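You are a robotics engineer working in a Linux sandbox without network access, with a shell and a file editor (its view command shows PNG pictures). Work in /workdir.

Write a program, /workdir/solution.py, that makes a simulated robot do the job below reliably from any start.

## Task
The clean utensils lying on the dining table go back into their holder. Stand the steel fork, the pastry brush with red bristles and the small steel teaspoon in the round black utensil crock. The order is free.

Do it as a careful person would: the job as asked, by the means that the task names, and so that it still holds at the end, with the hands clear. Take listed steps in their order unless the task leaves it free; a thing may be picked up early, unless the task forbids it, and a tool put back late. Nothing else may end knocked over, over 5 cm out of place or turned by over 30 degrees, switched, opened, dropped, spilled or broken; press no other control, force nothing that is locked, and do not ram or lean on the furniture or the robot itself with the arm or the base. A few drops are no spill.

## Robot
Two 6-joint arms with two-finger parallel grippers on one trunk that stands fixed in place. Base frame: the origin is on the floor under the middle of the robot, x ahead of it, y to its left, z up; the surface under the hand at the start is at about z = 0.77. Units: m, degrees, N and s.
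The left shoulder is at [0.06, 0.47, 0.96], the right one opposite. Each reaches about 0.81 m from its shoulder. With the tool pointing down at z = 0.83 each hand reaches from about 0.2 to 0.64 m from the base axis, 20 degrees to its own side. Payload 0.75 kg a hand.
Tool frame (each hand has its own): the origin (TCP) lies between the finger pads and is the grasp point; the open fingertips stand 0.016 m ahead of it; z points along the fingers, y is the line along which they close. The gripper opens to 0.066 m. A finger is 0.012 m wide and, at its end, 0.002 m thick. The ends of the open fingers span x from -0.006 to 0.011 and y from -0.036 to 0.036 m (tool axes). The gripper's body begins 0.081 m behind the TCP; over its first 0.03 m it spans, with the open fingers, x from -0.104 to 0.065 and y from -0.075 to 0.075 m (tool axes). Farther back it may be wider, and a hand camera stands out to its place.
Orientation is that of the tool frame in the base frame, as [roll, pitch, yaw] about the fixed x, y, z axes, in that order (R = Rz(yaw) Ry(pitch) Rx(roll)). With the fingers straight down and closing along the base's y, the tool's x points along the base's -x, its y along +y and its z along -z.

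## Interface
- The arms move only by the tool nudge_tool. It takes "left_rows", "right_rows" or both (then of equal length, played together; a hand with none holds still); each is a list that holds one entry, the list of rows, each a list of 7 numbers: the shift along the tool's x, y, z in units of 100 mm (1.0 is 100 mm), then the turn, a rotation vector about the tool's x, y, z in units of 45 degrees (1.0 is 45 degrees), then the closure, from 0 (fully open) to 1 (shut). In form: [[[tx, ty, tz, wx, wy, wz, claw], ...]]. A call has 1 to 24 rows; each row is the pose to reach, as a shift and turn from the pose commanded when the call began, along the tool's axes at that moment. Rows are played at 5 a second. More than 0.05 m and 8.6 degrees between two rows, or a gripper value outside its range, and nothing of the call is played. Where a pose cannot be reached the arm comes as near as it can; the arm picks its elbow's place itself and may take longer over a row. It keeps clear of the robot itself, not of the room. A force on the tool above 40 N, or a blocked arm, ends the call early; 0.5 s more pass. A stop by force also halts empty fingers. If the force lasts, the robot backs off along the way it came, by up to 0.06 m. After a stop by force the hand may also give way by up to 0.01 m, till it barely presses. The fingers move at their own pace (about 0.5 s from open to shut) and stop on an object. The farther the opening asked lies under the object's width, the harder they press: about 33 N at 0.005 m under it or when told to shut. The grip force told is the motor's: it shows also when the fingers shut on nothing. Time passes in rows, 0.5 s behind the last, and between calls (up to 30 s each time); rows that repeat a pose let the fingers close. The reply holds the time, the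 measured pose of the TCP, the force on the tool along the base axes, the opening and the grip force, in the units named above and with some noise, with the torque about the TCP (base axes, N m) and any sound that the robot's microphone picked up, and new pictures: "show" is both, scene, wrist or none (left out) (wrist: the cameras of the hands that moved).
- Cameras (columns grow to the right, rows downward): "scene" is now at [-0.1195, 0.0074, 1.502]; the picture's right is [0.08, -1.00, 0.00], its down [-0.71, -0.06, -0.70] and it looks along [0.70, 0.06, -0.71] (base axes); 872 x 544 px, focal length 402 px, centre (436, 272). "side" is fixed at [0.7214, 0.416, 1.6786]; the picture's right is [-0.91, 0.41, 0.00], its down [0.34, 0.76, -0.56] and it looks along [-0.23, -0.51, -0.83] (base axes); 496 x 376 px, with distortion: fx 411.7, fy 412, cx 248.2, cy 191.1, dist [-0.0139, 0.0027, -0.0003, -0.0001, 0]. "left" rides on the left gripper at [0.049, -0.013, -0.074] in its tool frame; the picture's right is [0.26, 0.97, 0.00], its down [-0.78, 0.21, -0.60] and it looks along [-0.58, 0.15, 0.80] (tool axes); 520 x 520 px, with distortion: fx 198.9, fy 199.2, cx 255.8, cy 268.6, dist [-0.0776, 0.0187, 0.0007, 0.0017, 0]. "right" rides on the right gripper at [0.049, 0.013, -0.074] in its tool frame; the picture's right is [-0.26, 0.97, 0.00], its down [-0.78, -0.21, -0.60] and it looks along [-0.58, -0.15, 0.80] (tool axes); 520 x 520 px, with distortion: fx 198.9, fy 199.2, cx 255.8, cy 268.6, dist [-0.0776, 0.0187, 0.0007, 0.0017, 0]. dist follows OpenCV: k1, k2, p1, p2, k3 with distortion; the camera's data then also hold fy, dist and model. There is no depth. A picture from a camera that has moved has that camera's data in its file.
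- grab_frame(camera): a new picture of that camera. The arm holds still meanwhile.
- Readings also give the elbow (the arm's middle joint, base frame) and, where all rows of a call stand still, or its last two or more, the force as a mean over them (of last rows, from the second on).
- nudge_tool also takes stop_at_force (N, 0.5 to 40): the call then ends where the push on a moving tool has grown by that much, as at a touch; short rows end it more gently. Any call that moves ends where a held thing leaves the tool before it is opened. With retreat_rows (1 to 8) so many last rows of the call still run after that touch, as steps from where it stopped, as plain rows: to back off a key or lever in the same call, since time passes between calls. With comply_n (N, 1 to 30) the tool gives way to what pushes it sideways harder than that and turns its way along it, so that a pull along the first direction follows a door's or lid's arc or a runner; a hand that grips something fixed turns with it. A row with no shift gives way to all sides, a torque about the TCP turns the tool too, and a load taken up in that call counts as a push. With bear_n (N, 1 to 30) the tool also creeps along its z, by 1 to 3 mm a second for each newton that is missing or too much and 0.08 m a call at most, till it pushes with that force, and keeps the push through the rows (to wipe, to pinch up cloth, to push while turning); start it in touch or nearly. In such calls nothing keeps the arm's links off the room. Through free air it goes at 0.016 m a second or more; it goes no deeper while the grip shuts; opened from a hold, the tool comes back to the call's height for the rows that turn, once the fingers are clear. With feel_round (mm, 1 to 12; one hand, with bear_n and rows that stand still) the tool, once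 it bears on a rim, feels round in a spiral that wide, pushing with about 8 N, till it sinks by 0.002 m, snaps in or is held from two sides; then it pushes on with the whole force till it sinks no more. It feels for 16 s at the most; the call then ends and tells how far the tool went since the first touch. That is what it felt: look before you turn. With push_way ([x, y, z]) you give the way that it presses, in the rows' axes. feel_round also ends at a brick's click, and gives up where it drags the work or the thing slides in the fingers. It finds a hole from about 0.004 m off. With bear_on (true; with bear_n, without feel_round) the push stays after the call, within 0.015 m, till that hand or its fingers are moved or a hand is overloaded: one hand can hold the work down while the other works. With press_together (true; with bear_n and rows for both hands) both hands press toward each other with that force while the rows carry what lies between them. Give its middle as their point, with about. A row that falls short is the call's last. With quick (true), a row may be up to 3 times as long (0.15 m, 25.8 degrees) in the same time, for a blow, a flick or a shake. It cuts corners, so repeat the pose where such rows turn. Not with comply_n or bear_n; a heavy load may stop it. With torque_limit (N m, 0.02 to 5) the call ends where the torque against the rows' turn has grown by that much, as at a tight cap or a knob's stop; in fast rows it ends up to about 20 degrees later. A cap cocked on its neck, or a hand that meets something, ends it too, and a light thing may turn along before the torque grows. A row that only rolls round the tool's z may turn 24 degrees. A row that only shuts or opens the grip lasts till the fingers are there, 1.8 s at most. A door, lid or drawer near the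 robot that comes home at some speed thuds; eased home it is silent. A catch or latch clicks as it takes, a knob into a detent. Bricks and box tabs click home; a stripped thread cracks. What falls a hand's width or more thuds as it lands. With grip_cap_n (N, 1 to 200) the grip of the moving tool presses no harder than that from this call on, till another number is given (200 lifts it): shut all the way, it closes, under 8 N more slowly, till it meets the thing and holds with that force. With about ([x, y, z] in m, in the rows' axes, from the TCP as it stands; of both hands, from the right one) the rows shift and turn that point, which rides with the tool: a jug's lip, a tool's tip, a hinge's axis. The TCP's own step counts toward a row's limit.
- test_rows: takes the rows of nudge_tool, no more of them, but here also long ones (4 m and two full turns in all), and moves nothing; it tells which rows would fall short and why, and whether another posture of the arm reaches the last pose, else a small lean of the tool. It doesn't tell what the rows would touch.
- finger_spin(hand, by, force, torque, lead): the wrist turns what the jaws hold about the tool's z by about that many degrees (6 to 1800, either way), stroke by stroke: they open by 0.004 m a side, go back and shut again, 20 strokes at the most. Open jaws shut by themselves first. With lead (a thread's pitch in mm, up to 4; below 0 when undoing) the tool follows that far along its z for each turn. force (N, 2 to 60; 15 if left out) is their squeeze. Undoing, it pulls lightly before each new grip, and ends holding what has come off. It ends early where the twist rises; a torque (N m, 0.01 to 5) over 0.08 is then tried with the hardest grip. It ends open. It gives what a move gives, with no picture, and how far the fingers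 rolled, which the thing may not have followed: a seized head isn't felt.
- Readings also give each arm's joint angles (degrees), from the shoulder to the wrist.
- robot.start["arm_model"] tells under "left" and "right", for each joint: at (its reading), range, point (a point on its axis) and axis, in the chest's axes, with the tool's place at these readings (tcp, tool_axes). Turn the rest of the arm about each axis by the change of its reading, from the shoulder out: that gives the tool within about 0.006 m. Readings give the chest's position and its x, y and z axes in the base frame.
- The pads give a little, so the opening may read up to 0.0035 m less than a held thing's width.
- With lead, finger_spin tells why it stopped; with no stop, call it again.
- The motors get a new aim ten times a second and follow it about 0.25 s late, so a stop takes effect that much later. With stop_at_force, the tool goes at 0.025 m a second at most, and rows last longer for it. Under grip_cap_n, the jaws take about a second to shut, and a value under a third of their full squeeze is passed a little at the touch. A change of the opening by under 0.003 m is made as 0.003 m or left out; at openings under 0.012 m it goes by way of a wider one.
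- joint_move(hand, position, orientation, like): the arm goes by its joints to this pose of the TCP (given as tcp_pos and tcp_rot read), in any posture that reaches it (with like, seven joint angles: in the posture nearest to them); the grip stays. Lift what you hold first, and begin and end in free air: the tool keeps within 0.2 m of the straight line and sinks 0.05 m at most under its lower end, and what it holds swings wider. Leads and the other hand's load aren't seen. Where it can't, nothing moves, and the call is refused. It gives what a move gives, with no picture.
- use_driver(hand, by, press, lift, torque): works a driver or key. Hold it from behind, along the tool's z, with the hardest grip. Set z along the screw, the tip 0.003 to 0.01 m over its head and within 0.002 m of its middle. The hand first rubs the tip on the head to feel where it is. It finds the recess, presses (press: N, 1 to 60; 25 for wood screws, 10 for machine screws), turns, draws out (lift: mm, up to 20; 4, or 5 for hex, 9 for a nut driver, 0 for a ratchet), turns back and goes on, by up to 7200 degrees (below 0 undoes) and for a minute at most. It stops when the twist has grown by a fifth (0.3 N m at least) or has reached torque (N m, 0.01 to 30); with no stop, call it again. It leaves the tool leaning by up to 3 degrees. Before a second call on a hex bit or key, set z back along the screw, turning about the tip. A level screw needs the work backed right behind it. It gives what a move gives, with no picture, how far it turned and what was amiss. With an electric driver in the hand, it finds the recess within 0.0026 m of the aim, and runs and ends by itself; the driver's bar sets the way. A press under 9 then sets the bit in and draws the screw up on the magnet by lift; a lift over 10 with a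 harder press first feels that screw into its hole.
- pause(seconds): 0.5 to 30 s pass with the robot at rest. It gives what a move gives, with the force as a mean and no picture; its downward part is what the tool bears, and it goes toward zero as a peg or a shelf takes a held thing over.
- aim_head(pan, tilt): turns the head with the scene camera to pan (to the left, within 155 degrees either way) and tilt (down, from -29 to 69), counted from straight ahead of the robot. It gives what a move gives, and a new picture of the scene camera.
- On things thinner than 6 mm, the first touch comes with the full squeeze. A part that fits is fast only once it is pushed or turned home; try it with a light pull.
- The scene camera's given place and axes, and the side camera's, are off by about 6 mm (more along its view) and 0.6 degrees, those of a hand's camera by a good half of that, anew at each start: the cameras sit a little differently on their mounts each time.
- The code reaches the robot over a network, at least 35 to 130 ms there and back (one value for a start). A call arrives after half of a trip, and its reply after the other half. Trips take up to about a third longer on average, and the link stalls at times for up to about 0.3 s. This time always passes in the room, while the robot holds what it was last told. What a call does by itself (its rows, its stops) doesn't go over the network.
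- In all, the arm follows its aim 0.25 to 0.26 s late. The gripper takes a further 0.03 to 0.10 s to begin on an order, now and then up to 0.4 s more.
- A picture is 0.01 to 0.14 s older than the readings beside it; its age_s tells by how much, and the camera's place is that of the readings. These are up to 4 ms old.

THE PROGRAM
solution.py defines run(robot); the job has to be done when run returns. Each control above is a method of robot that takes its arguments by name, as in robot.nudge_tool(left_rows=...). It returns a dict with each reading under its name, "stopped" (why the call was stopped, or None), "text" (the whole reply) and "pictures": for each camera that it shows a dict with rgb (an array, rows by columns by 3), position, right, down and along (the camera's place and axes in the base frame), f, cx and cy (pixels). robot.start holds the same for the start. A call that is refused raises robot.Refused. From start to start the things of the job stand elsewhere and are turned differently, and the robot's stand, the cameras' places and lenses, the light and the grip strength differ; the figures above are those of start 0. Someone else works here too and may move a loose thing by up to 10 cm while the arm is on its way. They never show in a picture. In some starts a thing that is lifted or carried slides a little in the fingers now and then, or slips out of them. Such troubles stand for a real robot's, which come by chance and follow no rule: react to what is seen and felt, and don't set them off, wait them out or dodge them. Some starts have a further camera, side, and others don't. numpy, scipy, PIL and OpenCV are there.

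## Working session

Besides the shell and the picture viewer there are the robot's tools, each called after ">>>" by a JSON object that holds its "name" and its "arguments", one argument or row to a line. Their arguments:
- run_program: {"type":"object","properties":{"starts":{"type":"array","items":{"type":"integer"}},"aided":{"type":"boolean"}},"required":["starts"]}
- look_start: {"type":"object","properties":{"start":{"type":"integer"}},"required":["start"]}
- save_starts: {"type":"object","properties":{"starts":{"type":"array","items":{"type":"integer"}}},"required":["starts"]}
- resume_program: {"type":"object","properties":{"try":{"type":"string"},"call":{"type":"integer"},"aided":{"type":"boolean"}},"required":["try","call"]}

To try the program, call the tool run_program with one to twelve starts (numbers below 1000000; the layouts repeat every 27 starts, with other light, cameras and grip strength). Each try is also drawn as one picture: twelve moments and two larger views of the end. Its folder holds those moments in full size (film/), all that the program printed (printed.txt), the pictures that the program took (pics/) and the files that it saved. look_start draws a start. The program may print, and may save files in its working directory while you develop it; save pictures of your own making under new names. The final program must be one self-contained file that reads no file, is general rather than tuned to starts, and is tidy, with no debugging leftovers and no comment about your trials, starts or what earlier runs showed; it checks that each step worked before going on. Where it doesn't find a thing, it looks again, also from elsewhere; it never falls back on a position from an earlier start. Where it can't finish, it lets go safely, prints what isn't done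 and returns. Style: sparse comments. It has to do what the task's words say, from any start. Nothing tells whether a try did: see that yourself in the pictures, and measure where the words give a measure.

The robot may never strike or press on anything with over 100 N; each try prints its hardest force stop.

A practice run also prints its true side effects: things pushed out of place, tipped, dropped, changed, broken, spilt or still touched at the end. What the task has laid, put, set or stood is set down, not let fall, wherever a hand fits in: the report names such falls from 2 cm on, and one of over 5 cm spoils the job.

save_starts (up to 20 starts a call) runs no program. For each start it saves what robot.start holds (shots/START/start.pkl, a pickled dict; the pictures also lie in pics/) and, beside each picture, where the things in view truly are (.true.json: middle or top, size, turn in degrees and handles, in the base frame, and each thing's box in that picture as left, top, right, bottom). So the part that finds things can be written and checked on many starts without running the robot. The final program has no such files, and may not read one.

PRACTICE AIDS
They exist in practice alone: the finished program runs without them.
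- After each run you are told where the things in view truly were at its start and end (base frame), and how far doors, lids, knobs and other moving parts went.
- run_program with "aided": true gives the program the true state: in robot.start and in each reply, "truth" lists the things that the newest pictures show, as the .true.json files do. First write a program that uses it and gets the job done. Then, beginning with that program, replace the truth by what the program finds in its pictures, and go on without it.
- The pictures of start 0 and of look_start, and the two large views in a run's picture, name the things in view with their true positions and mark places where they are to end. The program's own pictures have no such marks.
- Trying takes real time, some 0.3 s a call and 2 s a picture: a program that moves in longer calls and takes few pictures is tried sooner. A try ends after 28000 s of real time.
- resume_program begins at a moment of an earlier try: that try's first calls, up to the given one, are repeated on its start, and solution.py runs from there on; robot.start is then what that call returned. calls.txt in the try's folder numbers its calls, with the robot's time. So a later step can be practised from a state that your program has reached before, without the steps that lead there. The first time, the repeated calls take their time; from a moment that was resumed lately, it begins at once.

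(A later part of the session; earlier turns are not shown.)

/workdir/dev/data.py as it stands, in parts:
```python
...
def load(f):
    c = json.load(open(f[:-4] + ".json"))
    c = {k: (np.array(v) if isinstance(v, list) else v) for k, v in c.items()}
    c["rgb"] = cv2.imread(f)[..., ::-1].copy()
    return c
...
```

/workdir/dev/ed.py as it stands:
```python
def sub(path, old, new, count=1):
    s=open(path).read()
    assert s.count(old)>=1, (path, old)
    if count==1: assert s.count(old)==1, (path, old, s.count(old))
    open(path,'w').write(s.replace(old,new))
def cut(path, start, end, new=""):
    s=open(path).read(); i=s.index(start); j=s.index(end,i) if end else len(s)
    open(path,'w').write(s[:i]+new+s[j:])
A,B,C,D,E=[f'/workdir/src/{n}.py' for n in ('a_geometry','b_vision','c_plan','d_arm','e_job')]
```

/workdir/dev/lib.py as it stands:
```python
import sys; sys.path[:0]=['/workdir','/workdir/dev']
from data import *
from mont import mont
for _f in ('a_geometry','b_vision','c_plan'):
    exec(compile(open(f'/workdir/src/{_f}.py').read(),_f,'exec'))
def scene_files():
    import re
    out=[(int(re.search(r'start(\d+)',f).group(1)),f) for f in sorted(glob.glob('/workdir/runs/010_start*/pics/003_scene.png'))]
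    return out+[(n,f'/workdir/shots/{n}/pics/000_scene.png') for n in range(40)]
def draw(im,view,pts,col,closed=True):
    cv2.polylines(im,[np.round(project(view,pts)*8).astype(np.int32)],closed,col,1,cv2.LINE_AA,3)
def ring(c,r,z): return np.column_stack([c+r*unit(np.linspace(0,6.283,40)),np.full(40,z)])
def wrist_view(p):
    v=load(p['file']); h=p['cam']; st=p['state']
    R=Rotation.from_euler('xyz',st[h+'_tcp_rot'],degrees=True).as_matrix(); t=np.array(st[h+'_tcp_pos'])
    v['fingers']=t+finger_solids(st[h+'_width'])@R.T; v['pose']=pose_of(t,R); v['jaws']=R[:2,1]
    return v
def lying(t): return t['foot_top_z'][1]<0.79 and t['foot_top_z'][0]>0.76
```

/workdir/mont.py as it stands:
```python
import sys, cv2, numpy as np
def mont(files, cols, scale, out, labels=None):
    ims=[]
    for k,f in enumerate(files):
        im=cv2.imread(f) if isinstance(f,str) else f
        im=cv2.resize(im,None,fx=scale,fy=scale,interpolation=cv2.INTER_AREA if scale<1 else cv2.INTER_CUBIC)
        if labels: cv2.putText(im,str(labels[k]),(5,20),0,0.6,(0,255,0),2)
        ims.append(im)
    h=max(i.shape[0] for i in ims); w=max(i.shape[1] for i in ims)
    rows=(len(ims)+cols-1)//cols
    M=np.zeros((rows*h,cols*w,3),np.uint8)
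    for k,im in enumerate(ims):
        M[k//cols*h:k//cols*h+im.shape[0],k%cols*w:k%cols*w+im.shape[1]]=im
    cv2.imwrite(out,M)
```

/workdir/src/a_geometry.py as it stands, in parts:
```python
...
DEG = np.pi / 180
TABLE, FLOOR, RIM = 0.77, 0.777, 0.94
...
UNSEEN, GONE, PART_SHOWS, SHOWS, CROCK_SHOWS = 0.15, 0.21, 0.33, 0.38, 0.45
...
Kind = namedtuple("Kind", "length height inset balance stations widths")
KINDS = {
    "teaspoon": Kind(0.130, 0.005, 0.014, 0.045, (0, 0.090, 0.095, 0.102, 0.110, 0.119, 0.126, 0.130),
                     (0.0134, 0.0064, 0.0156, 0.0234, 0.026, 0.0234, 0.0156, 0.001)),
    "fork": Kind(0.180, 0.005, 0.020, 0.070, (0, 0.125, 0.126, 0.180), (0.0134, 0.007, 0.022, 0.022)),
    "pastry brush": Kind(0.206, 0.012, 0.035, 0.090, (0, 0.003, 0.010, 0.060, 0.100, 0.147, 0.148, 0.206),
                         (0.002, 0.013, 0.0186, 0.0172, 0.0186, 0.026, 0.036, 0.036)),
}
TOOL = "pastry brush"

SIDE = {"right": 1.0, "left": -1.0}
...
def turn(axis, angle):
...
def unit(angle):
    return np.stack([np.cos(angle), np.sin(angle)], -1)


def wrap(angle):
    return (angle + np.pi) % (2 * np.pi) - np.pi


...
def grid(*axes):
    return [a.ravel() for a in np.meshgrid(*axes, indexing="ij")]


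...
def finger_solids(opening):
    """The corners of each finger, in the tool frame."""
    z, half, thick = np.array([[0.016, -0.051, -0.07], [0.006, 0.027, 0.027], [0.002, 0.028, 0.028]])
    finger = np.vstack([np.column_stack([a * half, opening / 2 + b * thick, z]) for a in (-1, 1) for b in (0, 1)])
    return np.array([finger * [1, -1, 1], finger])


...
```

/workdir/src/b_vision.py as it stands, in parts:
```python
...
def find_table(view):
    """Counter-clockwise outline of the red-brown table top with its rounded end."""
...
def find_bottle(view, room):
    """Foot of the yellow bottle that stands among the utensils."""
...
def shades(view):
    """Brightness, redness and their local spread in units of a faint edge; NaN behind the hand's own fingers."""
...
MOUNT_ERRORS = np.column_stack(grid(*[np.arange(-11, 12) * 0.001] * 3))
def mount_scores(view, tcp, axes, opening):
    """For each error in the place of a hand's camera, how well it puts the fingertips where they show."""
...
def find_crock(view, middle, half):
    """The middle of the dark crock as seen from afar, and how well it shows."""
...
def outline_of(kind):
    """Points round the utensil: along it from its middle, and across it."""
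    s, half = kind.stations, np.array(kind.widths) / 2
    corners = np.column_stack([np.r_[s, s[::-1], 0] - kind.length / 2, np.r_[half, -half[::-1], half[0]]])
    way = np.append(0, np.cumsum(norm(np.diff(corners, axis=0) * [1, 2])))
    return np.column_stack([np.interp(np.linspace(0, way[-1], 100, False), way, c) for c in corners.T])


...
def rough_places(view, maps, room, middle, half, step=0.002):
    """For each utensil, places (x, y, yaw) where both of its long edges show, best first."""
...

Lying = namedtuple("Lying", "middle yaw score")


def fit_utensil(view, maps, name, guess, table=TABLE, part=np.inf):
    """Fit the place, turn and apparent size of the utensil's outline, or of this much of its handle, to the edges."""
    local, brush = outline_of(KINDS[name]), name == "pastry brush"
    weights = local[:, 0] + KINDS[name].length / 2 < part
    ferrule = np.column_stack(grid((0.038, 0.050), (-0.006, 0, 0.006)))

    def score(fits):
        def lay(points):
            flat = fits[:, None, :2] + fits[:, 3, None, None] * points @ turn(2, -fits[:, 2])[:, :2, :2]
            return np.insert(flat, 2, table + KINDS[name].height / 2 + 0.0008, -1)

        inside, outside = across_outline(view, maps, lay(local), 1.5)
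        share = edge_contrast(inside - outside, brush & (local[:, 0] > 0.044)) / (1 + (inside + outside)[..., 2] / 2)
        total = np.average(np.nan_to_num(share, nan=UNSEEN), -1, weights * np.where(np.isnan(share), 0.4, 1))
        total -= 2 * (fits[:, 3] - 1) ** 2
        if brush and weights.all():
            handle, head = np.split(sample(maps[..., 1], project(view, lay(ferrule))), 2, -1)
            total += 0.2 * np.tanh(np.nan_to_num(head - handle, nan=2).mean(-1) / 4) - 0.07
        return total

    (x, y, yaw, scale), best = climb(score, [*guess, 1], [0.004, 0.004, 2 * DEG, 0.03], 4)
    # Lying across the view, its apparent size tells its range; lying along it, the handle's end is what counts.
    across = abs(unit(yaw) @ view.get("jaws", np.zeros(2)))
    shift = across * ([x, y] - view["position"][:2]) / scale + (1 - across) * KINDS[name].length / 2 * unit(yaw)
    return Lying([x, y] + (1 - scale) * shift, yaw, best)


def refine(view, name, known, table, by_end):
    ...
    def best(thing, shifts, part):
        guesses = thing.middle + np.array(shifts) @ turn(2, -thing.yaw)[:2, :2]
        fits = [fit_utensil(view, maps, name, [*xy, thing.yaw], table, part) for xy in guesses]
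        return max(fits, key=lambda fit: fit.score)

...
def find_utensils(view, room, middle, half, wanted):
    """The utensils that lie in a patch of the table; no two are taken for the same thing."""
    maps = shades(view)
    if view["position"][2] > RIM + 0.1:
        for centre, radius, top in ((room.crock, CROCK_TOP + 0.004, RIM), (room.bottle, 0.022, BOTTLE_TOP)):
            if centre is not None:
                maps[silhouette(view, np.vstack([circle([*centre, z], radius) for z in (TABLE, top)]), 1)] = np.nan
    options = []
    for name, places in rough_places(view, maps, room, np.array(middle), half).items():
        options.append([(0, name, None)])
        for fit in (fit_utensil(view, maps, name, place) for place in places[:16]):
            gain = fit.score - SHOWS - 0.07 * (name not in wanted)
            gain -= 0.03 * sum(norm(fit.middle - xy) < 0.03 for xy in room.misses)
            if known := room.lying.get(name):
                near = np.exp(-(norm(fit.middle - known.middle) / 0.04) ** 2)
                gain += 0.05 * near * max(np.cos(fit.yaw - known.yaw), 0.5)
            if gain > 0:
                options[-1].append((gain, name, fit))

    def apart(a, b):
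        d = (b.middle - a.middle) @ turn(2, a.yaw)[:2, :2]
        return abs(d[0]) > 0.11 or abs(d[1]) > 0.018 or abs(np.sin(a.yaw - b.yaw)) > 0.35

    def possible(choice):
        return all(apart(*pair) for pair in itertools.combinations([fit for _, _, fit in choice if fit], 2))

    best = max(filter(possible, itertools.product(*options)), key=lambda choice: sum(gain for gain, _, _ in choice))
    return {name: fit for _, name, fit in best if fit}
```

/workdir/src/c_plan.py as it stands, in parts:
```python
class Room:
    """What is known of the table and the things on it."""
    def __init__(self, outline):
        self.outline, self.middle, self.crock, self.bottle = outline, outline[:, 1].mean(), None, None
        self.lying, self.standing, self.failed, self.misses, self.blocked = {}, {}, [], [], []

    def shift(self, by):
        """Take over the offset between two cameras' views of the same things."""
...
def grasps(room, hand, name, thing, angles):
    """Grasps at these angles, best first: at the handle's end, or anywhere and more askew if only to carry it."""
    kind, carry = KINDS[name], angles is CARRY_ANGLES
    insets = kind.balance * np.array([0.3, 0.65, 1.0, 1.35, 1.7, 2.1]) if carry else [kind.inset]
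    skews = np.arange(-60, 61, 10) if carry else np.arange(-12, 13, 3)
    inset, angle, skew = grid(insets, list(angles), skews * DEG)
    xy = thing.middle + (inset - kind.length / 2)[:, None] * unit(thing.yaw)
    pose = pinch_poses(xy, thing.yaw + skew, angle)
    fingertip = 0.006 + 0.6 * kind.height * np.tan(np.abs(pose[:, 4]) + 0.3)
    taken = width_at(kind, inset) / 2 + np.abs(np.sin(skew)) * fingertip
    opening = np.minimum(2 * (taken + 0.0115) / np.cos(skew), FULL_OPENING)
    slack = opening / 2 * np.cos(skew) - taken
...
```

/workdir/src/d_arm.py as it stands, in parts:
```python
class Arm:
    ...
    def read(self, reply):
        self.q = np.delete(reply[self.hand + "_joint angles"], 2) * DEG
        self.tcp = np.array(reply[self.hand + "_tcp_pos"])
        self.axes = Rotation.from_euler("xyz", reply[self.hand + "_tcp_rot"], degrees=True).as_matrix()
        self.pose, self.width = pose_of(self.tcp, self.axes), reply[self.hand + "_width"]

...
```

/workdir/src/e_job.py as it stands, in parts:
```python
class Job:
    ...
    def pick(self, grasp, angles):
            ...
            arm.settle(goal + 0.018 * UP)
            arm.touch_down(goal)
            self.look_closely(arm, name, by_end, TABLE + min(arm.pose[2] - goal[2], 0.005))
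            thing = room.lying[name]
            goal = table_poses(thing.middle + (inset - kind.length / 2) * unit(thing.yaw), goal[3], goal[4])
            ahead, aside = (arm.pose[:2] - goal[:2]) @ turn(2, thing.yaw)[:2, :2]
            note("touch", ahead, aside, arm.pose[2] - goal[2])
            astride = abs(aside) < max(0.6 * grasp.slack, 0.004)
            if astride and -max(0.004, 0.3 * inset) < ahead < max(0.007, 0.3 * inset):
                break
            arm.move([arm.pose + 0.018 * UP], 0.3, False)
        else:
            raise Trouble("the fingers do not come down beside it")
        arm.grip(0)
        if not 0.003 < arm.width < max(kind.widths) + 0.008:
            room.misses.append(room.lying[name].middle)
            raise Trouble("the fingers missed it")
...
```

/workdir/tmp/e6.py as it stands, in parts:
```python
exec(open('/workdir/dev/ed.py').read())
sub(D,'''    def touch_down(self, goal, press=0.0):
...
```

```bash
cd /workdir && python3 - <<'E'
exec(open('/workdir/dev/ed.py').read())
sub(A,'Kind(0.130, 0.005, 0.014, 0.045,','Kind(0.130, 0.005, 0.016, 0.045,')
sub(C,'np.array([0.3, 0.65, 1.0, 1.35, 1.7, 2.1])','np.array([0.35, 0.65, 1.0, 1.35, 1.7, 2.1])')
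sub(E,'if astride and -max(0.004, 0.3 * inset) < ahead < max(0.007, 0.3 * inset):','if astride and -min(inset - 0.013, 0.3 * inset) < ahead < max(0.007, 0.3 * inset):')
E
cat > tmp/oe.py <<'E'
exec(open('/workdir/dev/lib.py').read())
r='runs/051_start703/pics/'
v=load(r+'003_scene.png'); room=Room(find_table(v)); room.crock,_=find_crock(v,(0.62,0),(0.28,0.56)); room.bottle=find_bottle(v,room)
ims=[]
for n in (162,182,209,232,237,242,274):
    v=load(r+f'{n}_scene.png'); maps=shades(v)
    out={}
    for name,places in rough_places(v,maps,room,np.array([0.55,room.middle]),0.5).items():
        fits=sorted([fit_utensil(v,maps,name,p) for p in places[:16]],key=lambda f:-f.score)[:1]
        out[name]=[(np.round(f.middle,3).tolist(),round(wrap(f.yaw)/DEG),round(float(f.score),2)) for f in fits]
    print(n,out)
    if n in (162,182,209,274): ims.append(cv2.resize(v['rgb'][230:340,360:520,::-1],None,fx=5,fy=5,interpolation=cv2.INTER_CUBIC))
cv2.imwrite('tmp/m.png',np.vstack([np.hstack(ims[:2]),np.hstack(ims[2:])]))
E
python3 tmp/oe.py
```

```text
162 {'teaspoon': [([0.46, 0.0], 73, 0.5)], 'fork': [([0.454, -0.016], 72, 0.44)], 'pastry brush': [([0.464, 0.024], 73, 0.63)]}
182 {'teaspoon': [([0.536, -0.138], 173, 0.57)], 'fork': [([0.524, -0.135], -6, 0.56)], 'pastry brush': [([0.566, -0.139], -6, 0.45)]}
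209 {'teaspoon': [([0.483, -0.104], 92, 0.52)], 'fork': [([0.483, -0.108], 93, 0.48)], 'pastry brush': [([0.477, -0.144], -91, 0.6)]}
232 {'teaspoon': [([0.483, -0.106], 92, 0.51)], 'fork': [([0.483, -0.108], 93, 0.47)], 'pastry brush': [([0.477, -0.144], -91, 0.59)]}
237 {'teaspoon': [([0.483, -0.105], 92, 0.52)], 'fork': [([0.483, -0.103], -91, 0.47)], 'pastry brush': [([0.477, -0.144], -91, 0.6)]}
242 {'teaspoon': [([0.483, -0.106], 92, 0.52)], 'fork': [([0.483, -0.103], -91, 0.47)], 'pastry brush': [([0.477, -0.144], -91, 0.6)]}
274 {'teaspoon': [([0.448, -0.094], -59, 0.47)], 'fork': [([0.449, -0.094], -59, 0.45)], 'pastry brush': [([0.462, -0.122], -59, 0.54)]}
```

View /workdir/tmp/m.png

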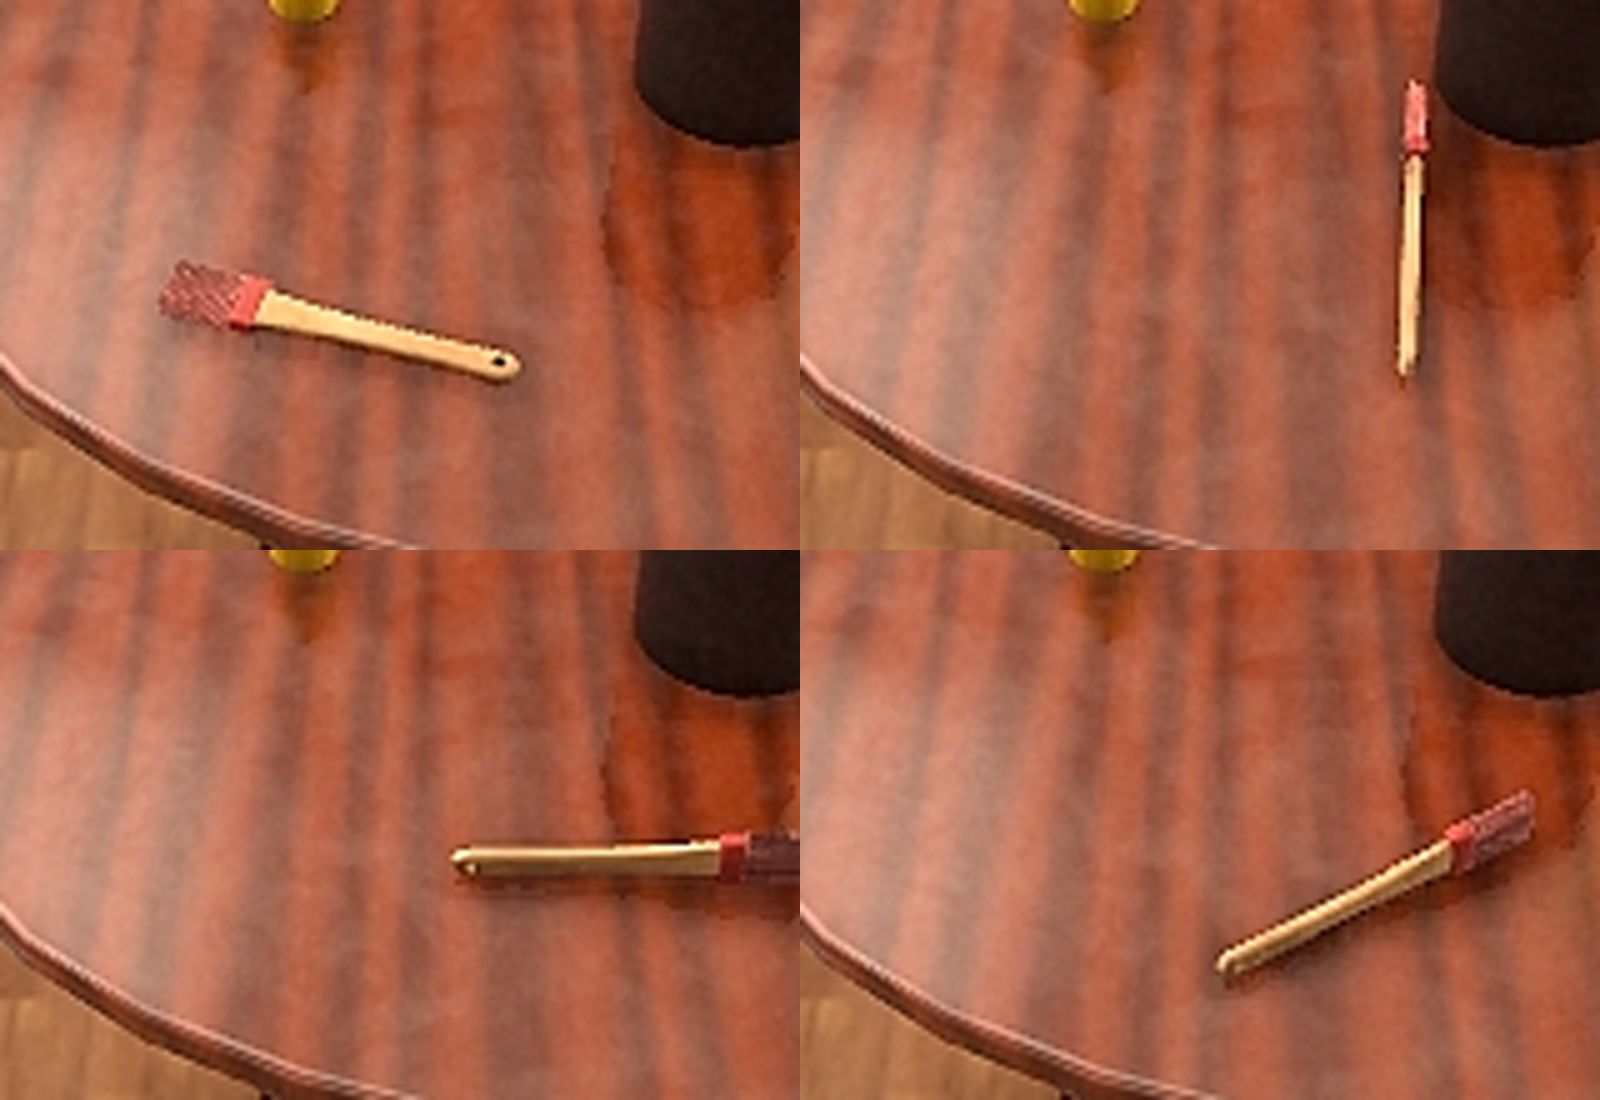

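```bash
cd /workdir && grep -n "Lying(" src/*.py dev/harness.py; sed -n '/^def outline_of/,/^class Room/p' src/b_vision.py | head -5; cat tmp/reg.py; cat tmp/v9.py | head -40; cat dev/e15.py
```

```text
src/b_vision.py:262:    return Lying([x, y] + (1 - scale) * shift, yaw, best)
src/b_vision.py:281:        return Lying(middle, known.yaw, end.score)
src/c_plan.py:231:            for taken in grasps(room, taker, name, Lying(body[k].mean(0), yaw[k], 0), angles)[:1]:
def outline_of(kind):
    """Points round the utensil: along it from its middle, and across it."""
    s, half = kind.stations, np.array(kind.widths) / 2
    corners = np.column_stack([np.r_[s, s[::-1], 0] - kind.length / 2, np.r_[half, -half[::-1], half[0]]])
    way = np.append(0, np.cumsum(norm(np.diff(corners, axis=0) * [1, 2])))
import sys,glob,pickle,numpy as np,json
def module(d):
    ns={}; exec(''.join(open(f).read() for f in sorted(glob.glob(d+'/[a-e]_*.py'))),ns); return ns
exec(open('/workdir/dev/lib.py').read())
O,N=module(sys.argv[1]),module('/workdir/src')
rooms=pickle.load(open('/workdir/dev/rooms.pkl','rb'))
def mk(M,n):
    r=rooms[n]; T=layout(n)
    room=M['Room'](r[0] if not isinstance(r,dict) else r['outline']); room.bottle=r[1] if not isinstance(r,dict) else r['bottle']
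    room.crock=np.array(T['utensil crock']['centre'][:2])
    room.lying={k:M['Lying'](np.array(T[k]['centre'][:2]),T[k]['yaw']*DEG,1) for k in KINDS}
    return room
def run(M,n):
    room=mk(M,n); out=[]
    for name in KINDS:
        p=M['plan'](room,name); out.append(p.cost)
        if hasattr(p,'grasp'):
            g=p.grasp; out+=list(g.pose)
            park=np.array([0.27,-0.45*SIDE[g.hand],1.12,0,0,0])
            out.append(M['route'](room,g.hand,park,g.pose+0.09*UP,0.066).sum())
            if not p.taker:
                r=M['release'](room,g.hand,g.hold); out+=list(r.pose); room.standing[name]=r
                out.append(M['route'](room,g.hand,g.pose+0.04*UP,r.top,0.012,g.hold).sum())
        room.lying[name]=room.lying[name]
    th=room.lying['fork']; room.lying['fork']=th._replace(middle=room.crock+[0.0,0.095],yaw=0.2)
    r=M['raking'](room,'fork'); out+=[r.cost,*r.pose] if r else [0]
    return np.array(out,float)
for n in range(0,27,2):
    a,b=run(O,n),run(N,n); print(n,len(a),len(b),np.abs(a-b).max() if len(a)==len(b) else 'LEN',flush=True)
def flat(x):
    if x is None: return [0.]
    if isinstance(x,dict): return sum((flat(x[k]) for k in sorted(x)),[])
    if isinstance(x,(tuple,list)): return sum((flat(y) for y in x),[])
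    return list(np.ravel(x))
def vis(M,f):
    v=load(f); room=M['Room'](M['find_table'](v)); room.crock,s=M['find_crock'](v,(0.62,0),(0.28,0.56)); room.bottle=M['find_bottle'](v,room)
    room.lying=M['find_utensils'](v,room,(0.55,room.outline[:,1].mean()),0.5,list(KINDS)); a=dict(room.lying)
    b=M['find_utensils'](v,room,a['fork'].middle,0.07,list(KINDS))
    return np.array(flat([room.outline,room.crock,s,room.bottle,a,b,M['refine'](v,'fork',a['fork'],0.77,True),M['find_rim'](v,room.crock)]))
for f in sorted(glob.glob('runs/032_start*/pics/003_scene.png'))[:4]:
    a,b=vis(O,f),vis(N,f); print(f,len(a),len(b),np.abs(a-b).max(),flush=True)
print(np.abs(np.sort(O['hull_points'](0.02,0.013),0)-np.sort(N['hull_points'](0.02,0.013),0)).max())
exec(open('/workdir/dev/lib.py').read())
import time
bad=0
for r in sorted(glob.glob('/workdir/runs/014_*')):
    room=None
    for p in run_pictures(r):
        if p['name']!='aim_head': continue
        v=load(p['file']); 
        if room is None: room=Room(find_table(v))
        room.crock,s=find_crock(v,(0.62,0),(0.28,0.56)); room.bottle=find_bottle(v,room); t0=time.time()
        f=find_utensils(v,room,(0.55,room.outline[:,1].mean()),0.5,p['todo']); old=p['data']['survey'][1]
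        if set(f)!=set(old) or any(norm(f[k].middle-old[k]['middle'])>0.004 for k in f): print(r,p['n'],f,old)
        room.lying=f
    print(r,'ok %.1f'%(time.time()-t0))


_plan, _fetch, _DONE = plan, Job.fetch, []


def plan(room, name):
    if _DONE:
        raise SystemExit
    far = max(("teaspoon", "fork"), key=lambda k: min(norm(room.lying[k].middle - shoulder(h)[:2]) for h in SIDE))
    if name != far:
        return None
    return taking(room, TOOL, partial(fetching, room, name))


def _f(self, *a):
    _fetch(self, *a)
    _DONE.append(1)


Job.fetch = _f
_run2 = run


def run(robot):
    try:
        _run2(robot)
    except SystemExit:
        pass
```

```bash
cd /workdir && python3 - <<'E'
exec(open('/workdir/dev/ed.py').read())
sub(A,'''TOOL = "pastry brush"
''','''BRUSH = "pastry brush"
# A brush that has fallen may rest on its narrow side, with its head raised.
ON_EDGE = KINDS[BRUSH]._replace(height=0.022, stations=(0, 0.005, 0.206), widths=(0.005, 0.012, 0.012))
''')
for f in (C,E):
    s=open(f).read().replace('TOOL','BRUSH'); open(f,'w').write(s)
sub(B,'''Lying = namedtuple("Lying", "middle yaw score")''','''Lying = namedtuple("Lying", "middle yaw score on_edge", defaults=[False])''')
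sub(B,'''def fit_utensil(view, maps, name, guess, table=TABLE, part=np.inf):''','''def fit_utensil(view, maps, name, guess, on_edge=False, table=TABLE, part=np.inf):''')
sub(B,'''    local, brush = outline_of(KINDS[name]), name == "pastry brush"
    weights = local[:, 0] + KINDS[name].length / 2 < part
    ferrule = np.column_stack(grid((0.038, 0.050), (-0.006, 0, 0.006)))
''','''    kind = ON_EDGE if on_edge else KINDS[name]
    local, brush = outline_of(kind), name == BRUSH
    weights = local[:, 0] + kind.length / 2 < part
    ferrule = np.column_stack(grid((0.038, 0.050), np.array([-1, 0, 1]) * kind.widths[-1] / 6))
''')
sub(B,"table + KINDS[name].height / 2 + 0.0008","table + kind.height / 2 + 0.0008")
sub(B,'''(1 - across) * KINDS[name].length / 2 * unit(yaw)
    return Lying([x, y] + (1 - scale) * shift, yaw, best)''','''(1 - across) * kind.length / 2 * unit(yaw)
    return Lying([x, y] + (1 - scale) * shift, yaw, best, on_edge)''')
sub(B,"[*xy, thing.yaw], table, part)","[*xy, thing.yaw], thing.on_edge, table, part)")
sub(B,"return Lying(middle, known.yaw, end.score)","return known._replace(middle=middle, score=end.score)")
sub(B,'''        for fit in (fit_utensil(view, maps, name, place) for place in places[:16]):
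''','''        postures = (False, True) if name == BRUSH and room.brush_handled else (False,)
        for fit in (fit_utensil(view, maps, name, *guess) for guess in itertools.product(places[:16], postures)):
''')
sub(B,'''        self.lying, self.standing, self.failed, self.misses, self.blocked = {}, {}, [], [], []
''','''        self.lying, self.standing, self.failed, self.misses, self.blocked = {}, {}, [], [], []
        self.brush_handled = False
''')
E
grep -n "pastry brush\|BRUSH" src/*.py
cat > tmp/oe.py <<'E'
exec(open('/workdir/dev/lib.py').read())
r='runs/051_start703/pics/'
v=load(r+'003_scene.png'); room=Room(find_table(v)); room.crock,_=find_crock(v,(0.62,0),(0.28,0.56)); room.bottle=find_bottle(v,room)
room.brush_handled=True
def wv(f,width):
    v=load(f); T=np.array([[-0.2558,0.9667,0],[-0.7757,-0.2053,-0.5968],[-0.5769,-0.1527,0.8024]])
    R=np.array([v['right'],v['down'],v['along']]).T@T; t=v['position']-R@[0.0483,0.0129,-0.075]
    S=mount_scores(v,t,R,width)
    return dict(v,fingers=t+finger_solids(width)@R.T,jaws=R[:2,1],position=v['position']+R@MOUNT_ERRORS[S.argmax()])
ims=[]
for n,cam,mid in ((162,'scene',0),(182,'scene',0),(209,'scene',0),(274,'scene',0),(185,'right',(.56,-.139)),(224,'right',(.55,-.2)),(229,'right',(.477,-.144)),(234,'right',(.477,-.144)),(239,'right',(.477,-.144)),(244,'right',(.477,-.144)),(284,'right',(.55,0.1)),(289,'right',(.462,-.122))):
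    f=r+f'{n}_{cam}.png'
    v=load(f) if cam=='scene' else wv(f,0.066); maps=shades(v)
    mid,half=(np.array([0.55,room.middle]),0.5) if cam=='scene' else (np.array(mid),0.25 if n in (224,284) else 0.07)
    out={}
    for name,places in rough_places(v,maps,room,mid,half).items():
      for oe in (False,True)[:1+(name==BRUSH)]:
        fits=[fit_utensil(v,maps,name,p,oe) for p in places[:16]]; k=int(np.argmax([f.score for f in fits])); f=fits[k]
        out[name[:2]+'E'*oe]=(k,np.round(f.middle,3).tolist(),round(wrap(f.yaw)/DEG),round(float(f.score),2))
    found=find_utensils(v,room,mid,half,[BRUSH])
    print(n,out,'->',{k:x.on_edge for k,x in found.items()})
    if cam!='scene':
        im=v['rgb'][...,::-1].copy()
        for k,x in found.items():
            kind=ON_EDGE if x.on_edge else KINDS[k]
            draw(im,v,np.insert(x.middle+outline_of(kind)@turn(2,-x.yaw)[:2,:2],2,TABLE+kind.height/2,-1),(0,255,0))
        ims.append(im[:400,60:460])
cv2.imwrite('tmp/m.png',np.vstack([np.hstack(ims[:4]),np.hstack(ims[4:])]))
E
python3 tmp/oe.py
```

```text
src/a_geometry.py:1:"""Stand the teaspoon, the fork and the pastry brush in the utensil crock.
src/a_geometry.py:35:    "pastry brush": Kind(0.206, 0.012, 0.035, 0.090, (0, 0.003, 0.010, 0.060, 0.100, 0.147, 0.148, 0.206),
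src/a_geometry.py:38:BRUSH = "pastry brush"
src/a_geometry.py:40:ON_EDGE = KINDS[BRUSH]._replace(height=0.022, stations=(0, 0.005, 0.206), widths=(0.005, 0.012, 0.012))
src/b_vision.py:241:    local, brush = outline_of(kind), name == BRUSH
src/b_vision.py:297:        postures = (False, True) if name == BRUSH and room.brush_handled else (False,)
src/c_plan.py:333:    if easiest > 12 and (rake is None or rake.cost > 2) and name != BRUSH and BRUSH in room.lying:
src/c_plan.py:334:        if step := taking(room, BRUSH, partial(fetching, room, name)):
src/e_job.py:284:        for name in sorted(self.todo, key=lambda name: self.tries[name] // 4 + (name == BRUSH)):
src/e_job.py:303:            print("The teaspoon, the fork and the pastry brush are in the crock.")
162 {'te': (0, [0.46, 0.0], 73, 0.5), 'fo': (2, [0.454, -0.016], 72, 0.44), 'pa': (0, [0.464, 0.024], 73, 0.63), 'paE': (0, [0.463, 0.021], 70, 0.51)} -> {'pastry brush': False}
182 {'te': (2, [0.536, -0.138], 173, 0.57), 'fo': (4, [0.524, -0.135], -6, 0.56), 'pa': (0, [0.566, -0.139], -6, 0.45), 'paE': (2, [0.546, -0.138], -7, 0.68)} -> {'pastry brush': True}
209 {'te': (6, [0.483, -0.104], 92, 0.52), 'fo': (1, [0.483, -0.108], 93, 0.48), 'pa': (0, [0.477, -0.144], -91, 0.6), 'paE': (0, [0.476, -0.144], -90, 0.59)} -> {'pastry brush': False}
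274 {'te': (0, [0.448, -0.094], -59, 0.47), 'fo': (0, [0.449, -0.094], -59, 0.45), 'pa': (0, [0.462, -0.122], -59, 0.54), 'paE': (0, [0.45, -0.107], -59, 0.53)} -> {'pastry brush': False}
185 {'te': (6, [0.531, -0.165], -8, 0.4), 'fo': (5, [0.503, -0.163], 176, 0.43), 'pa': (2, [0.539, -0.17], -8, 0.35), 'paE': (2, [0.553, -0.166], -7, 0.67)} -> {'pastry brush': True}
224 {'te': (0, [0.756, -0.169], 100, 0.3), 'fo': (0, [0.732, -0.152], 100, 0.26), 'pa': (1, [0.751, -0.152], -130, 0.2), 'paE': (7, [0.777, -0.081], 56, 0.25)} -> {}
229 {'te': (5, [0.482, -0.161], 88, 0.38), 'fo': (3, [0.482, -0.136], 89, 0.38), 'pa': (2, [0.476, -0.179], -92, 0.34), 'paE': (12, [0.48, -0.187], -90, 0.58)} -> {'pastry brush': True}
234 {'te': (1, [0.478, -0.164], 88, 0.41), 'fo': (5, [0.476, -0.153], -93, 0.39), 'pa': (1, [0.473, -0.185], -91, 0.32), 'paE': (3, [0.478, -0.19], -91, 0.62)} -> {'pastry brush': True}
239 {'te': (6, [0.478, -0.173], 88, 0.41), 'fo': (5, [0.48, -0.156], -89, 0.4), 'pa': (1, [0.473, -0.189], -92, 0.31), 'paE': (2, [0.478, -0.201], -91, 0.61)} -> {'pastry brush': True}
244 {'te': (1, [0.481, -0.156], 90, 0.37), 'fo': (0, [0.481, -0.131], 89, 0.38), 'pa': (2, [0.475, -0.168], -91, 0.36), 'paE': (2, [0.479, -0.182], -90, 0.55)} -> {'pastry brush': True}
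284 {'te': (12, [0.454, -0.138], -58, 0.43), 'fo': (0, [0.442, -0.117], 120, 0.41), 'pa': (0, [0.471, -0.157], -58, 0.33), 'paE': (0, [0.462, -0.153], -60, 0.67)} -> {'pastry brush': True}
289 {'te': (7, [0.42, -0.069], 118, 0.4), 'fo': (14, [0.423, -0.075], 119, 0.45), 'pa': (0, [0.419, -0.079], 120, 0.32), 'paE': (2, [0.48, -0.178], -61, 0.55)} -> {'pastry brush': True}Traceback (most recent call last):
  File "<stdin>", line 29, in <module>
  File "<string>", line 3, in sub
AssertionError: ('/workdir/src/b_vision.py', '        self.lying, self.standing, self.failed, self.misses, self.blocked = {}, {}, [], [], []\n')
```

View /workdir/tmp/m.png

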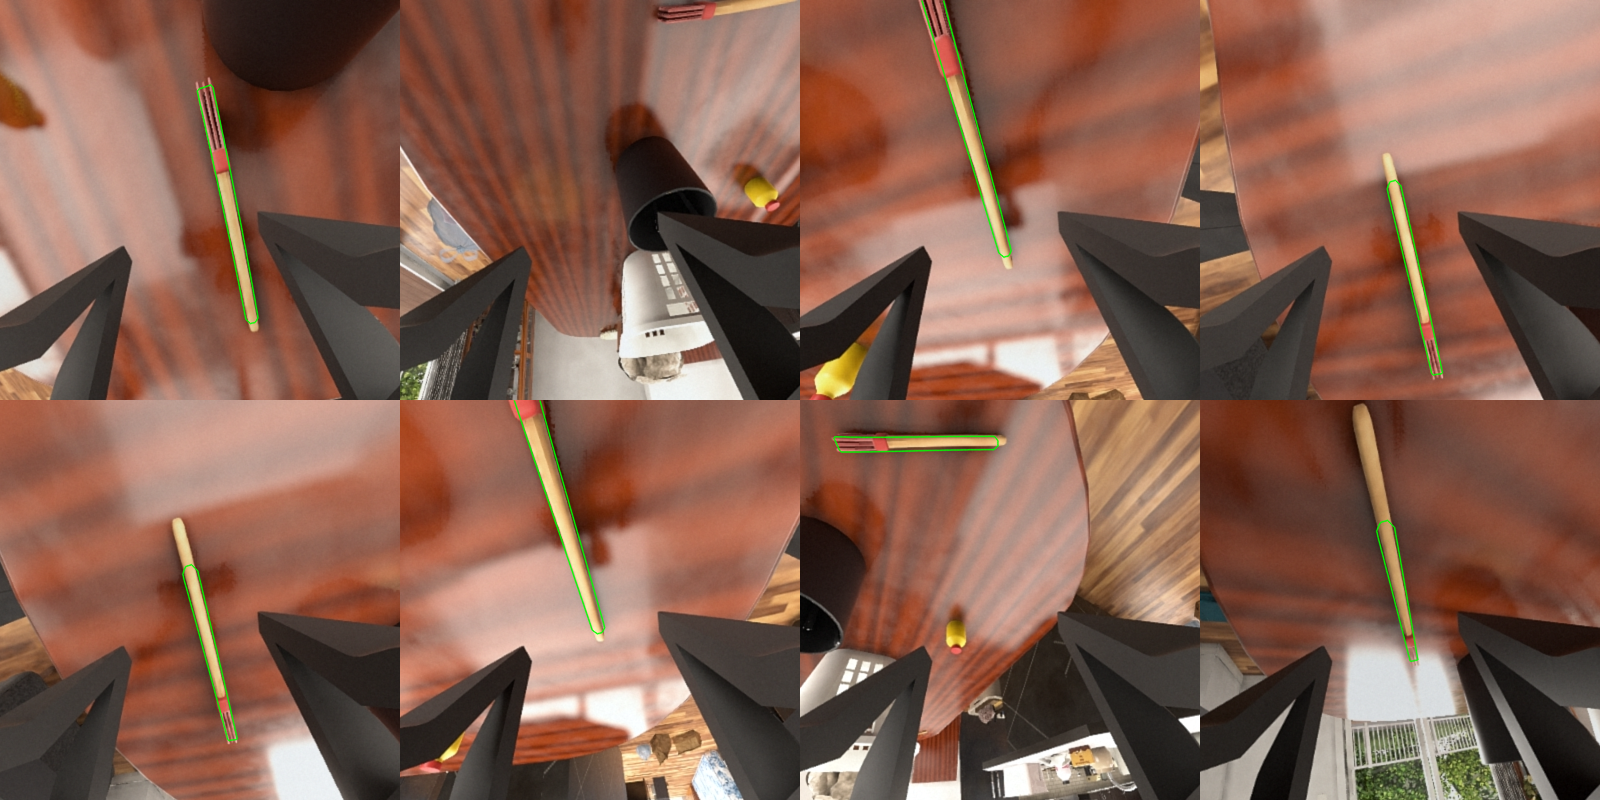

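```bash
cd /workdir && python3 - <<'E'
exec(open('/workdir/dev/ed.py').read())
sub(A,'''# A brush that has fallen may rest on its narrow side, with its head raised.
ON_EDGE = KINDS[BRUSH]._replace(height=0.022, stations=(0, 0.005, 0.206), widths=(0.005, 0.012, 0.012))
''','''# A brush that has fallen may rest on its narrow side, rising towards its head.
ON_EDGE = KINDS[BRUSH]._replace(height=0.020, stations=(0, 0.005, 0.206), widths=(0.005, 0.012, 0.012))
EDGE_SLOPE = 0.13
''')
sub(B,'''            return np.insert(flat, 2, table + kind.height / 2 + 0.0008, -1)''','''            height = kind.height / 2 + 0.0008 + on_edge * EDGE_SLOPE * (points[:, 0] + kind.length / 2)
            return np.insert(flat, 2, table + height, -1)''')
sub(C,'''        self.lying, self.standing, self.failed, self.misses, self.blocked = {}, {}, [], [], []
''','''        self.lying, self.standing, self.failed, self.misses, self.blocked = {}, {}, [], [], []
        self.brush_handled = False
''')
sub('tmp/oe.py',"2,TABLE+kind.height/2,-1)","2,TABLE+kind.height/2+x.on_edge*EDGE_SLOPE*(outline_of(kind)[:,0]+0.103),-1)")
E
python3 tmp/oe.py | sed 's/.te.: .*.pa.:/pa/'
```

```text
162 {pa (0, [0.464, 0.024], 73, 0.63), 'paE': (0, [0.454, 0.024], 75, 0.5)} -> {'pastry brush': False}
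182 {pa (0, [0.566, -0.139], -6, 0.45), 'paE': (2, [0.531, -0.136], -7, 0.71)} -> {'pastry brush': True}
209 {pa (0, [0.477, -0.144], -91, 0.6), 'paE': (0, [0.466, -0.144], -96, 0.59)} -> {'teaspoon': False, 'pastry brush': True}
274 {pa (0, [0.462, -0.122], -59, 0.54), 'paE': (0, [0.445, -0.109], -61, 0.54)} -> {'pastry brush': False}
185 {pa (2, [0.539, -0.17], -8, 0.35), 'paE': (11, [0.555, -0.165], -6, 0.66)} -> {'pastry brush': True}
224 {pa (1, [0.751, -0.152], -130, 0.2), 'paE': (7, [0.78, -0.073], 59, 0.25)} -> {}
229 {pa (2, [0.476, -0.179], -92, 0.34), 'paE': (2, [0.479, -0.188], -91, 0.54)} -> {'pastry brush': True}
234 {pa (1, [0.473, -0.185], -91, 0.32), 'paE': (3, [0.479, -0.187], -90, 0.6)} -> {'pastry brush': True}
239 {pa (1, [0.473, -0.189], -92, 0.31), 'paE': (2, [0.479, -0.188], -91, 0.6)} -> {'pastry brush': True}
244 {pa (2, [0.475, -0.168], -91, 0.36), 'paE': (2, [0.478, -0.189], -91, 0.52)} -> {'pastry brush': True}
284 {pa (0, [0.471, -0.157], -58, 0.33), 'paE': (0, [0.463, -0.154], -60, 0.67)} -> {'pastry brush': True}
289 {pa (0, [0.419, -0.079], 120, 0.32), 'paE': (3, [0.472, -0.163], -61, 0.53)} -> {'pastry brush': True}
```

View /workdir/tmp/m.png

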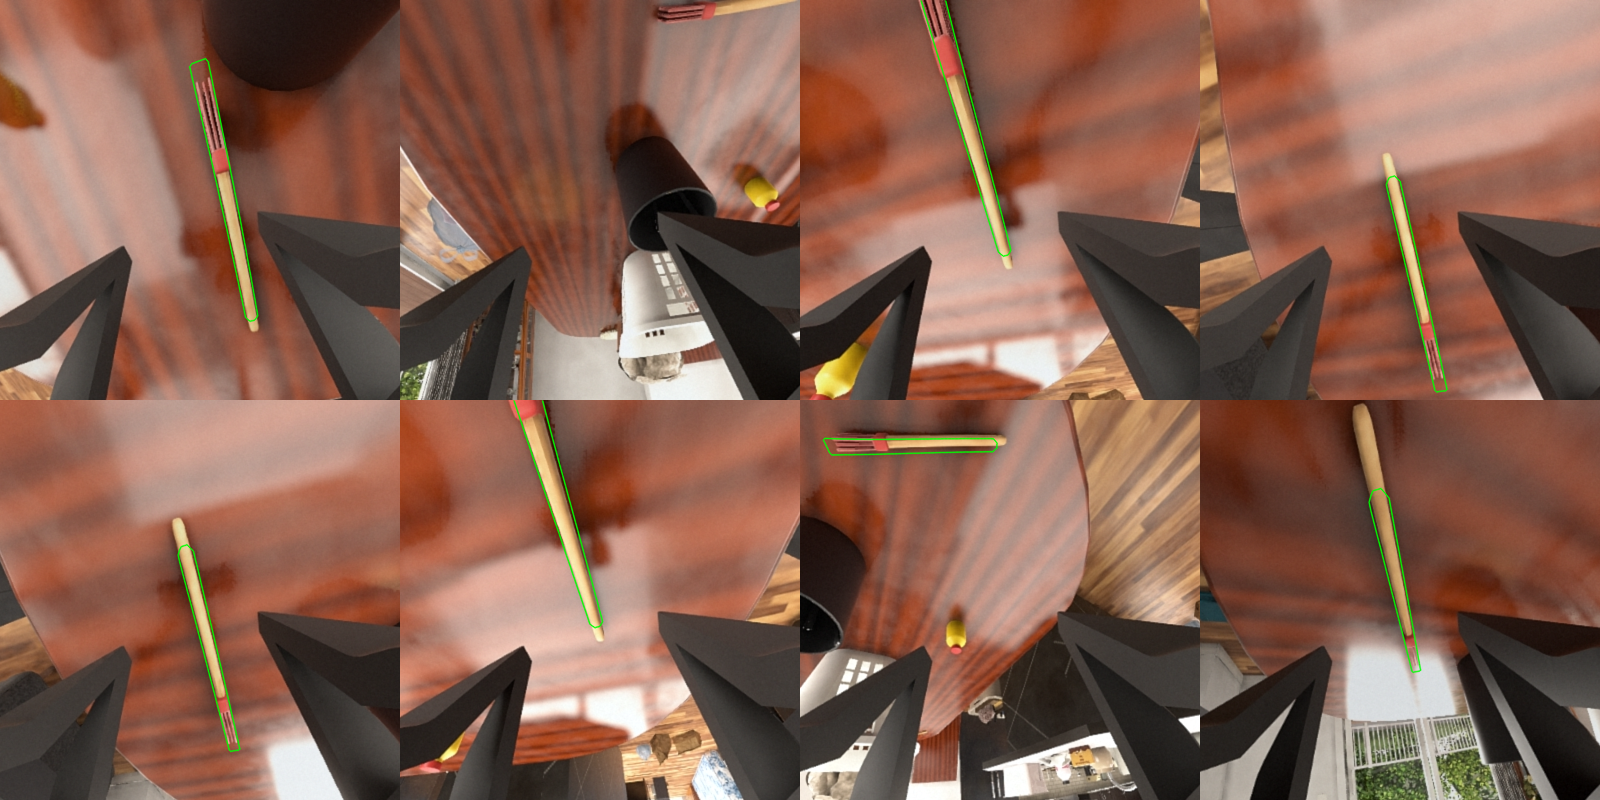

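```bash
cd /workdir && python3 - <<'E'
exec(open('/workdir/dev/ed.py').read())
sub(A,"ON_EDGE = KINDS[BRUSH]._replace(height=0.020, stations=(0, 0.005, 0.206), widths=(0.005, 0.012, 0.012))\nEDGE_SLOPE = 0.13","ON_EDGE = KINDS[BRUSH]._replace(height=0.018, stations=(0, 0.003, 0.025, 0.206), widths=(0.003, 0.007, 0.0105, 0.0105))\nEDGE_SLOPE = 0.12")
sub(B,"abs(d[1]) > 0.018 or","abs(d[1]) > 0.018 + 0.015 * (a.on_edge or b.on_edge) or")
sub(B,"gain = fit.score - SHOWS - 0.07 * (name not in wanted)","gain = fit.score - SHOWS - 0.07 * (name not in wanted) - 0.02 * fit.on_edge")
E
python3 tmp/oe.py | sed 's/.te.: .*.pa.:/pa/'
```

```text
162 {pa (0, [0.464, 0.024], 73, 0.63), 'paE': (0, [0.456, 0.025], 73, 0.46)} -> {'pastry brush': False}
182 {pa (0, [0.566, -0.139], -6, 0.45), 'paE': (2, [0.531, -0.136], -7, 0.71)} -> {'pastry brush': True}
209 {pa (0, [0.477, -0.144], -91, 0.6), 'paE': (0, [0.468, -0.143], -95, 0.56)} -> {'pastry brush': False}
274 {pa (0, [0.462, -0.122], -59, 0.54), 'paE': (0, [0.447, -0.108], -61, 0.51)} -> {'pastry brush': False}
185 {pa (2, [0.539, -0.17], -8, 0.35), 'paE': (6, [0.542, -0.164], -6, 0.71)} -> {'pastry brush': True}
224 {pa (1, [0.751, -0.152], -130, 0.2), 'paE': (10, [0.78, -0.163], -128, 0.25)} -> {}
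229 {pa (2, [0.476, -0.179], -92, 0.34), 'paE': (2, [0.479, -0.172], -92, 0.6)} -> {'pastry brush': True}
234 {pa (1, [0.473, -0.185], -91, 0.32), 'paE': (3, [0.479, -0.174], -90, 0.64)} -> {'pastry brush': True}
239 {pa (1, [0.473, -0.189], -92, 0.31), 'paE': (2, [0.479, -0.17], -91, 0.65)} -> {'pastry brush': True}
244 {pa (2, [0.475, -0.168], -91, 0.36), 'paE': (2, [0.478, -0.171], -91, 0.58)} -> {'pastry brush': True}
284 {pa (0, [0.471, -0.157], -58, 0.33), 'paE': (0, [0.455, -0.148], -60, 0.69)} -> {'pastry brush': True}
289 {pa (0, [0.419, -0.079], 120, 0.32), 'paE': (7, [0.462, -0.145], -61, 0.57)} -> {'pastry brush': True}
```

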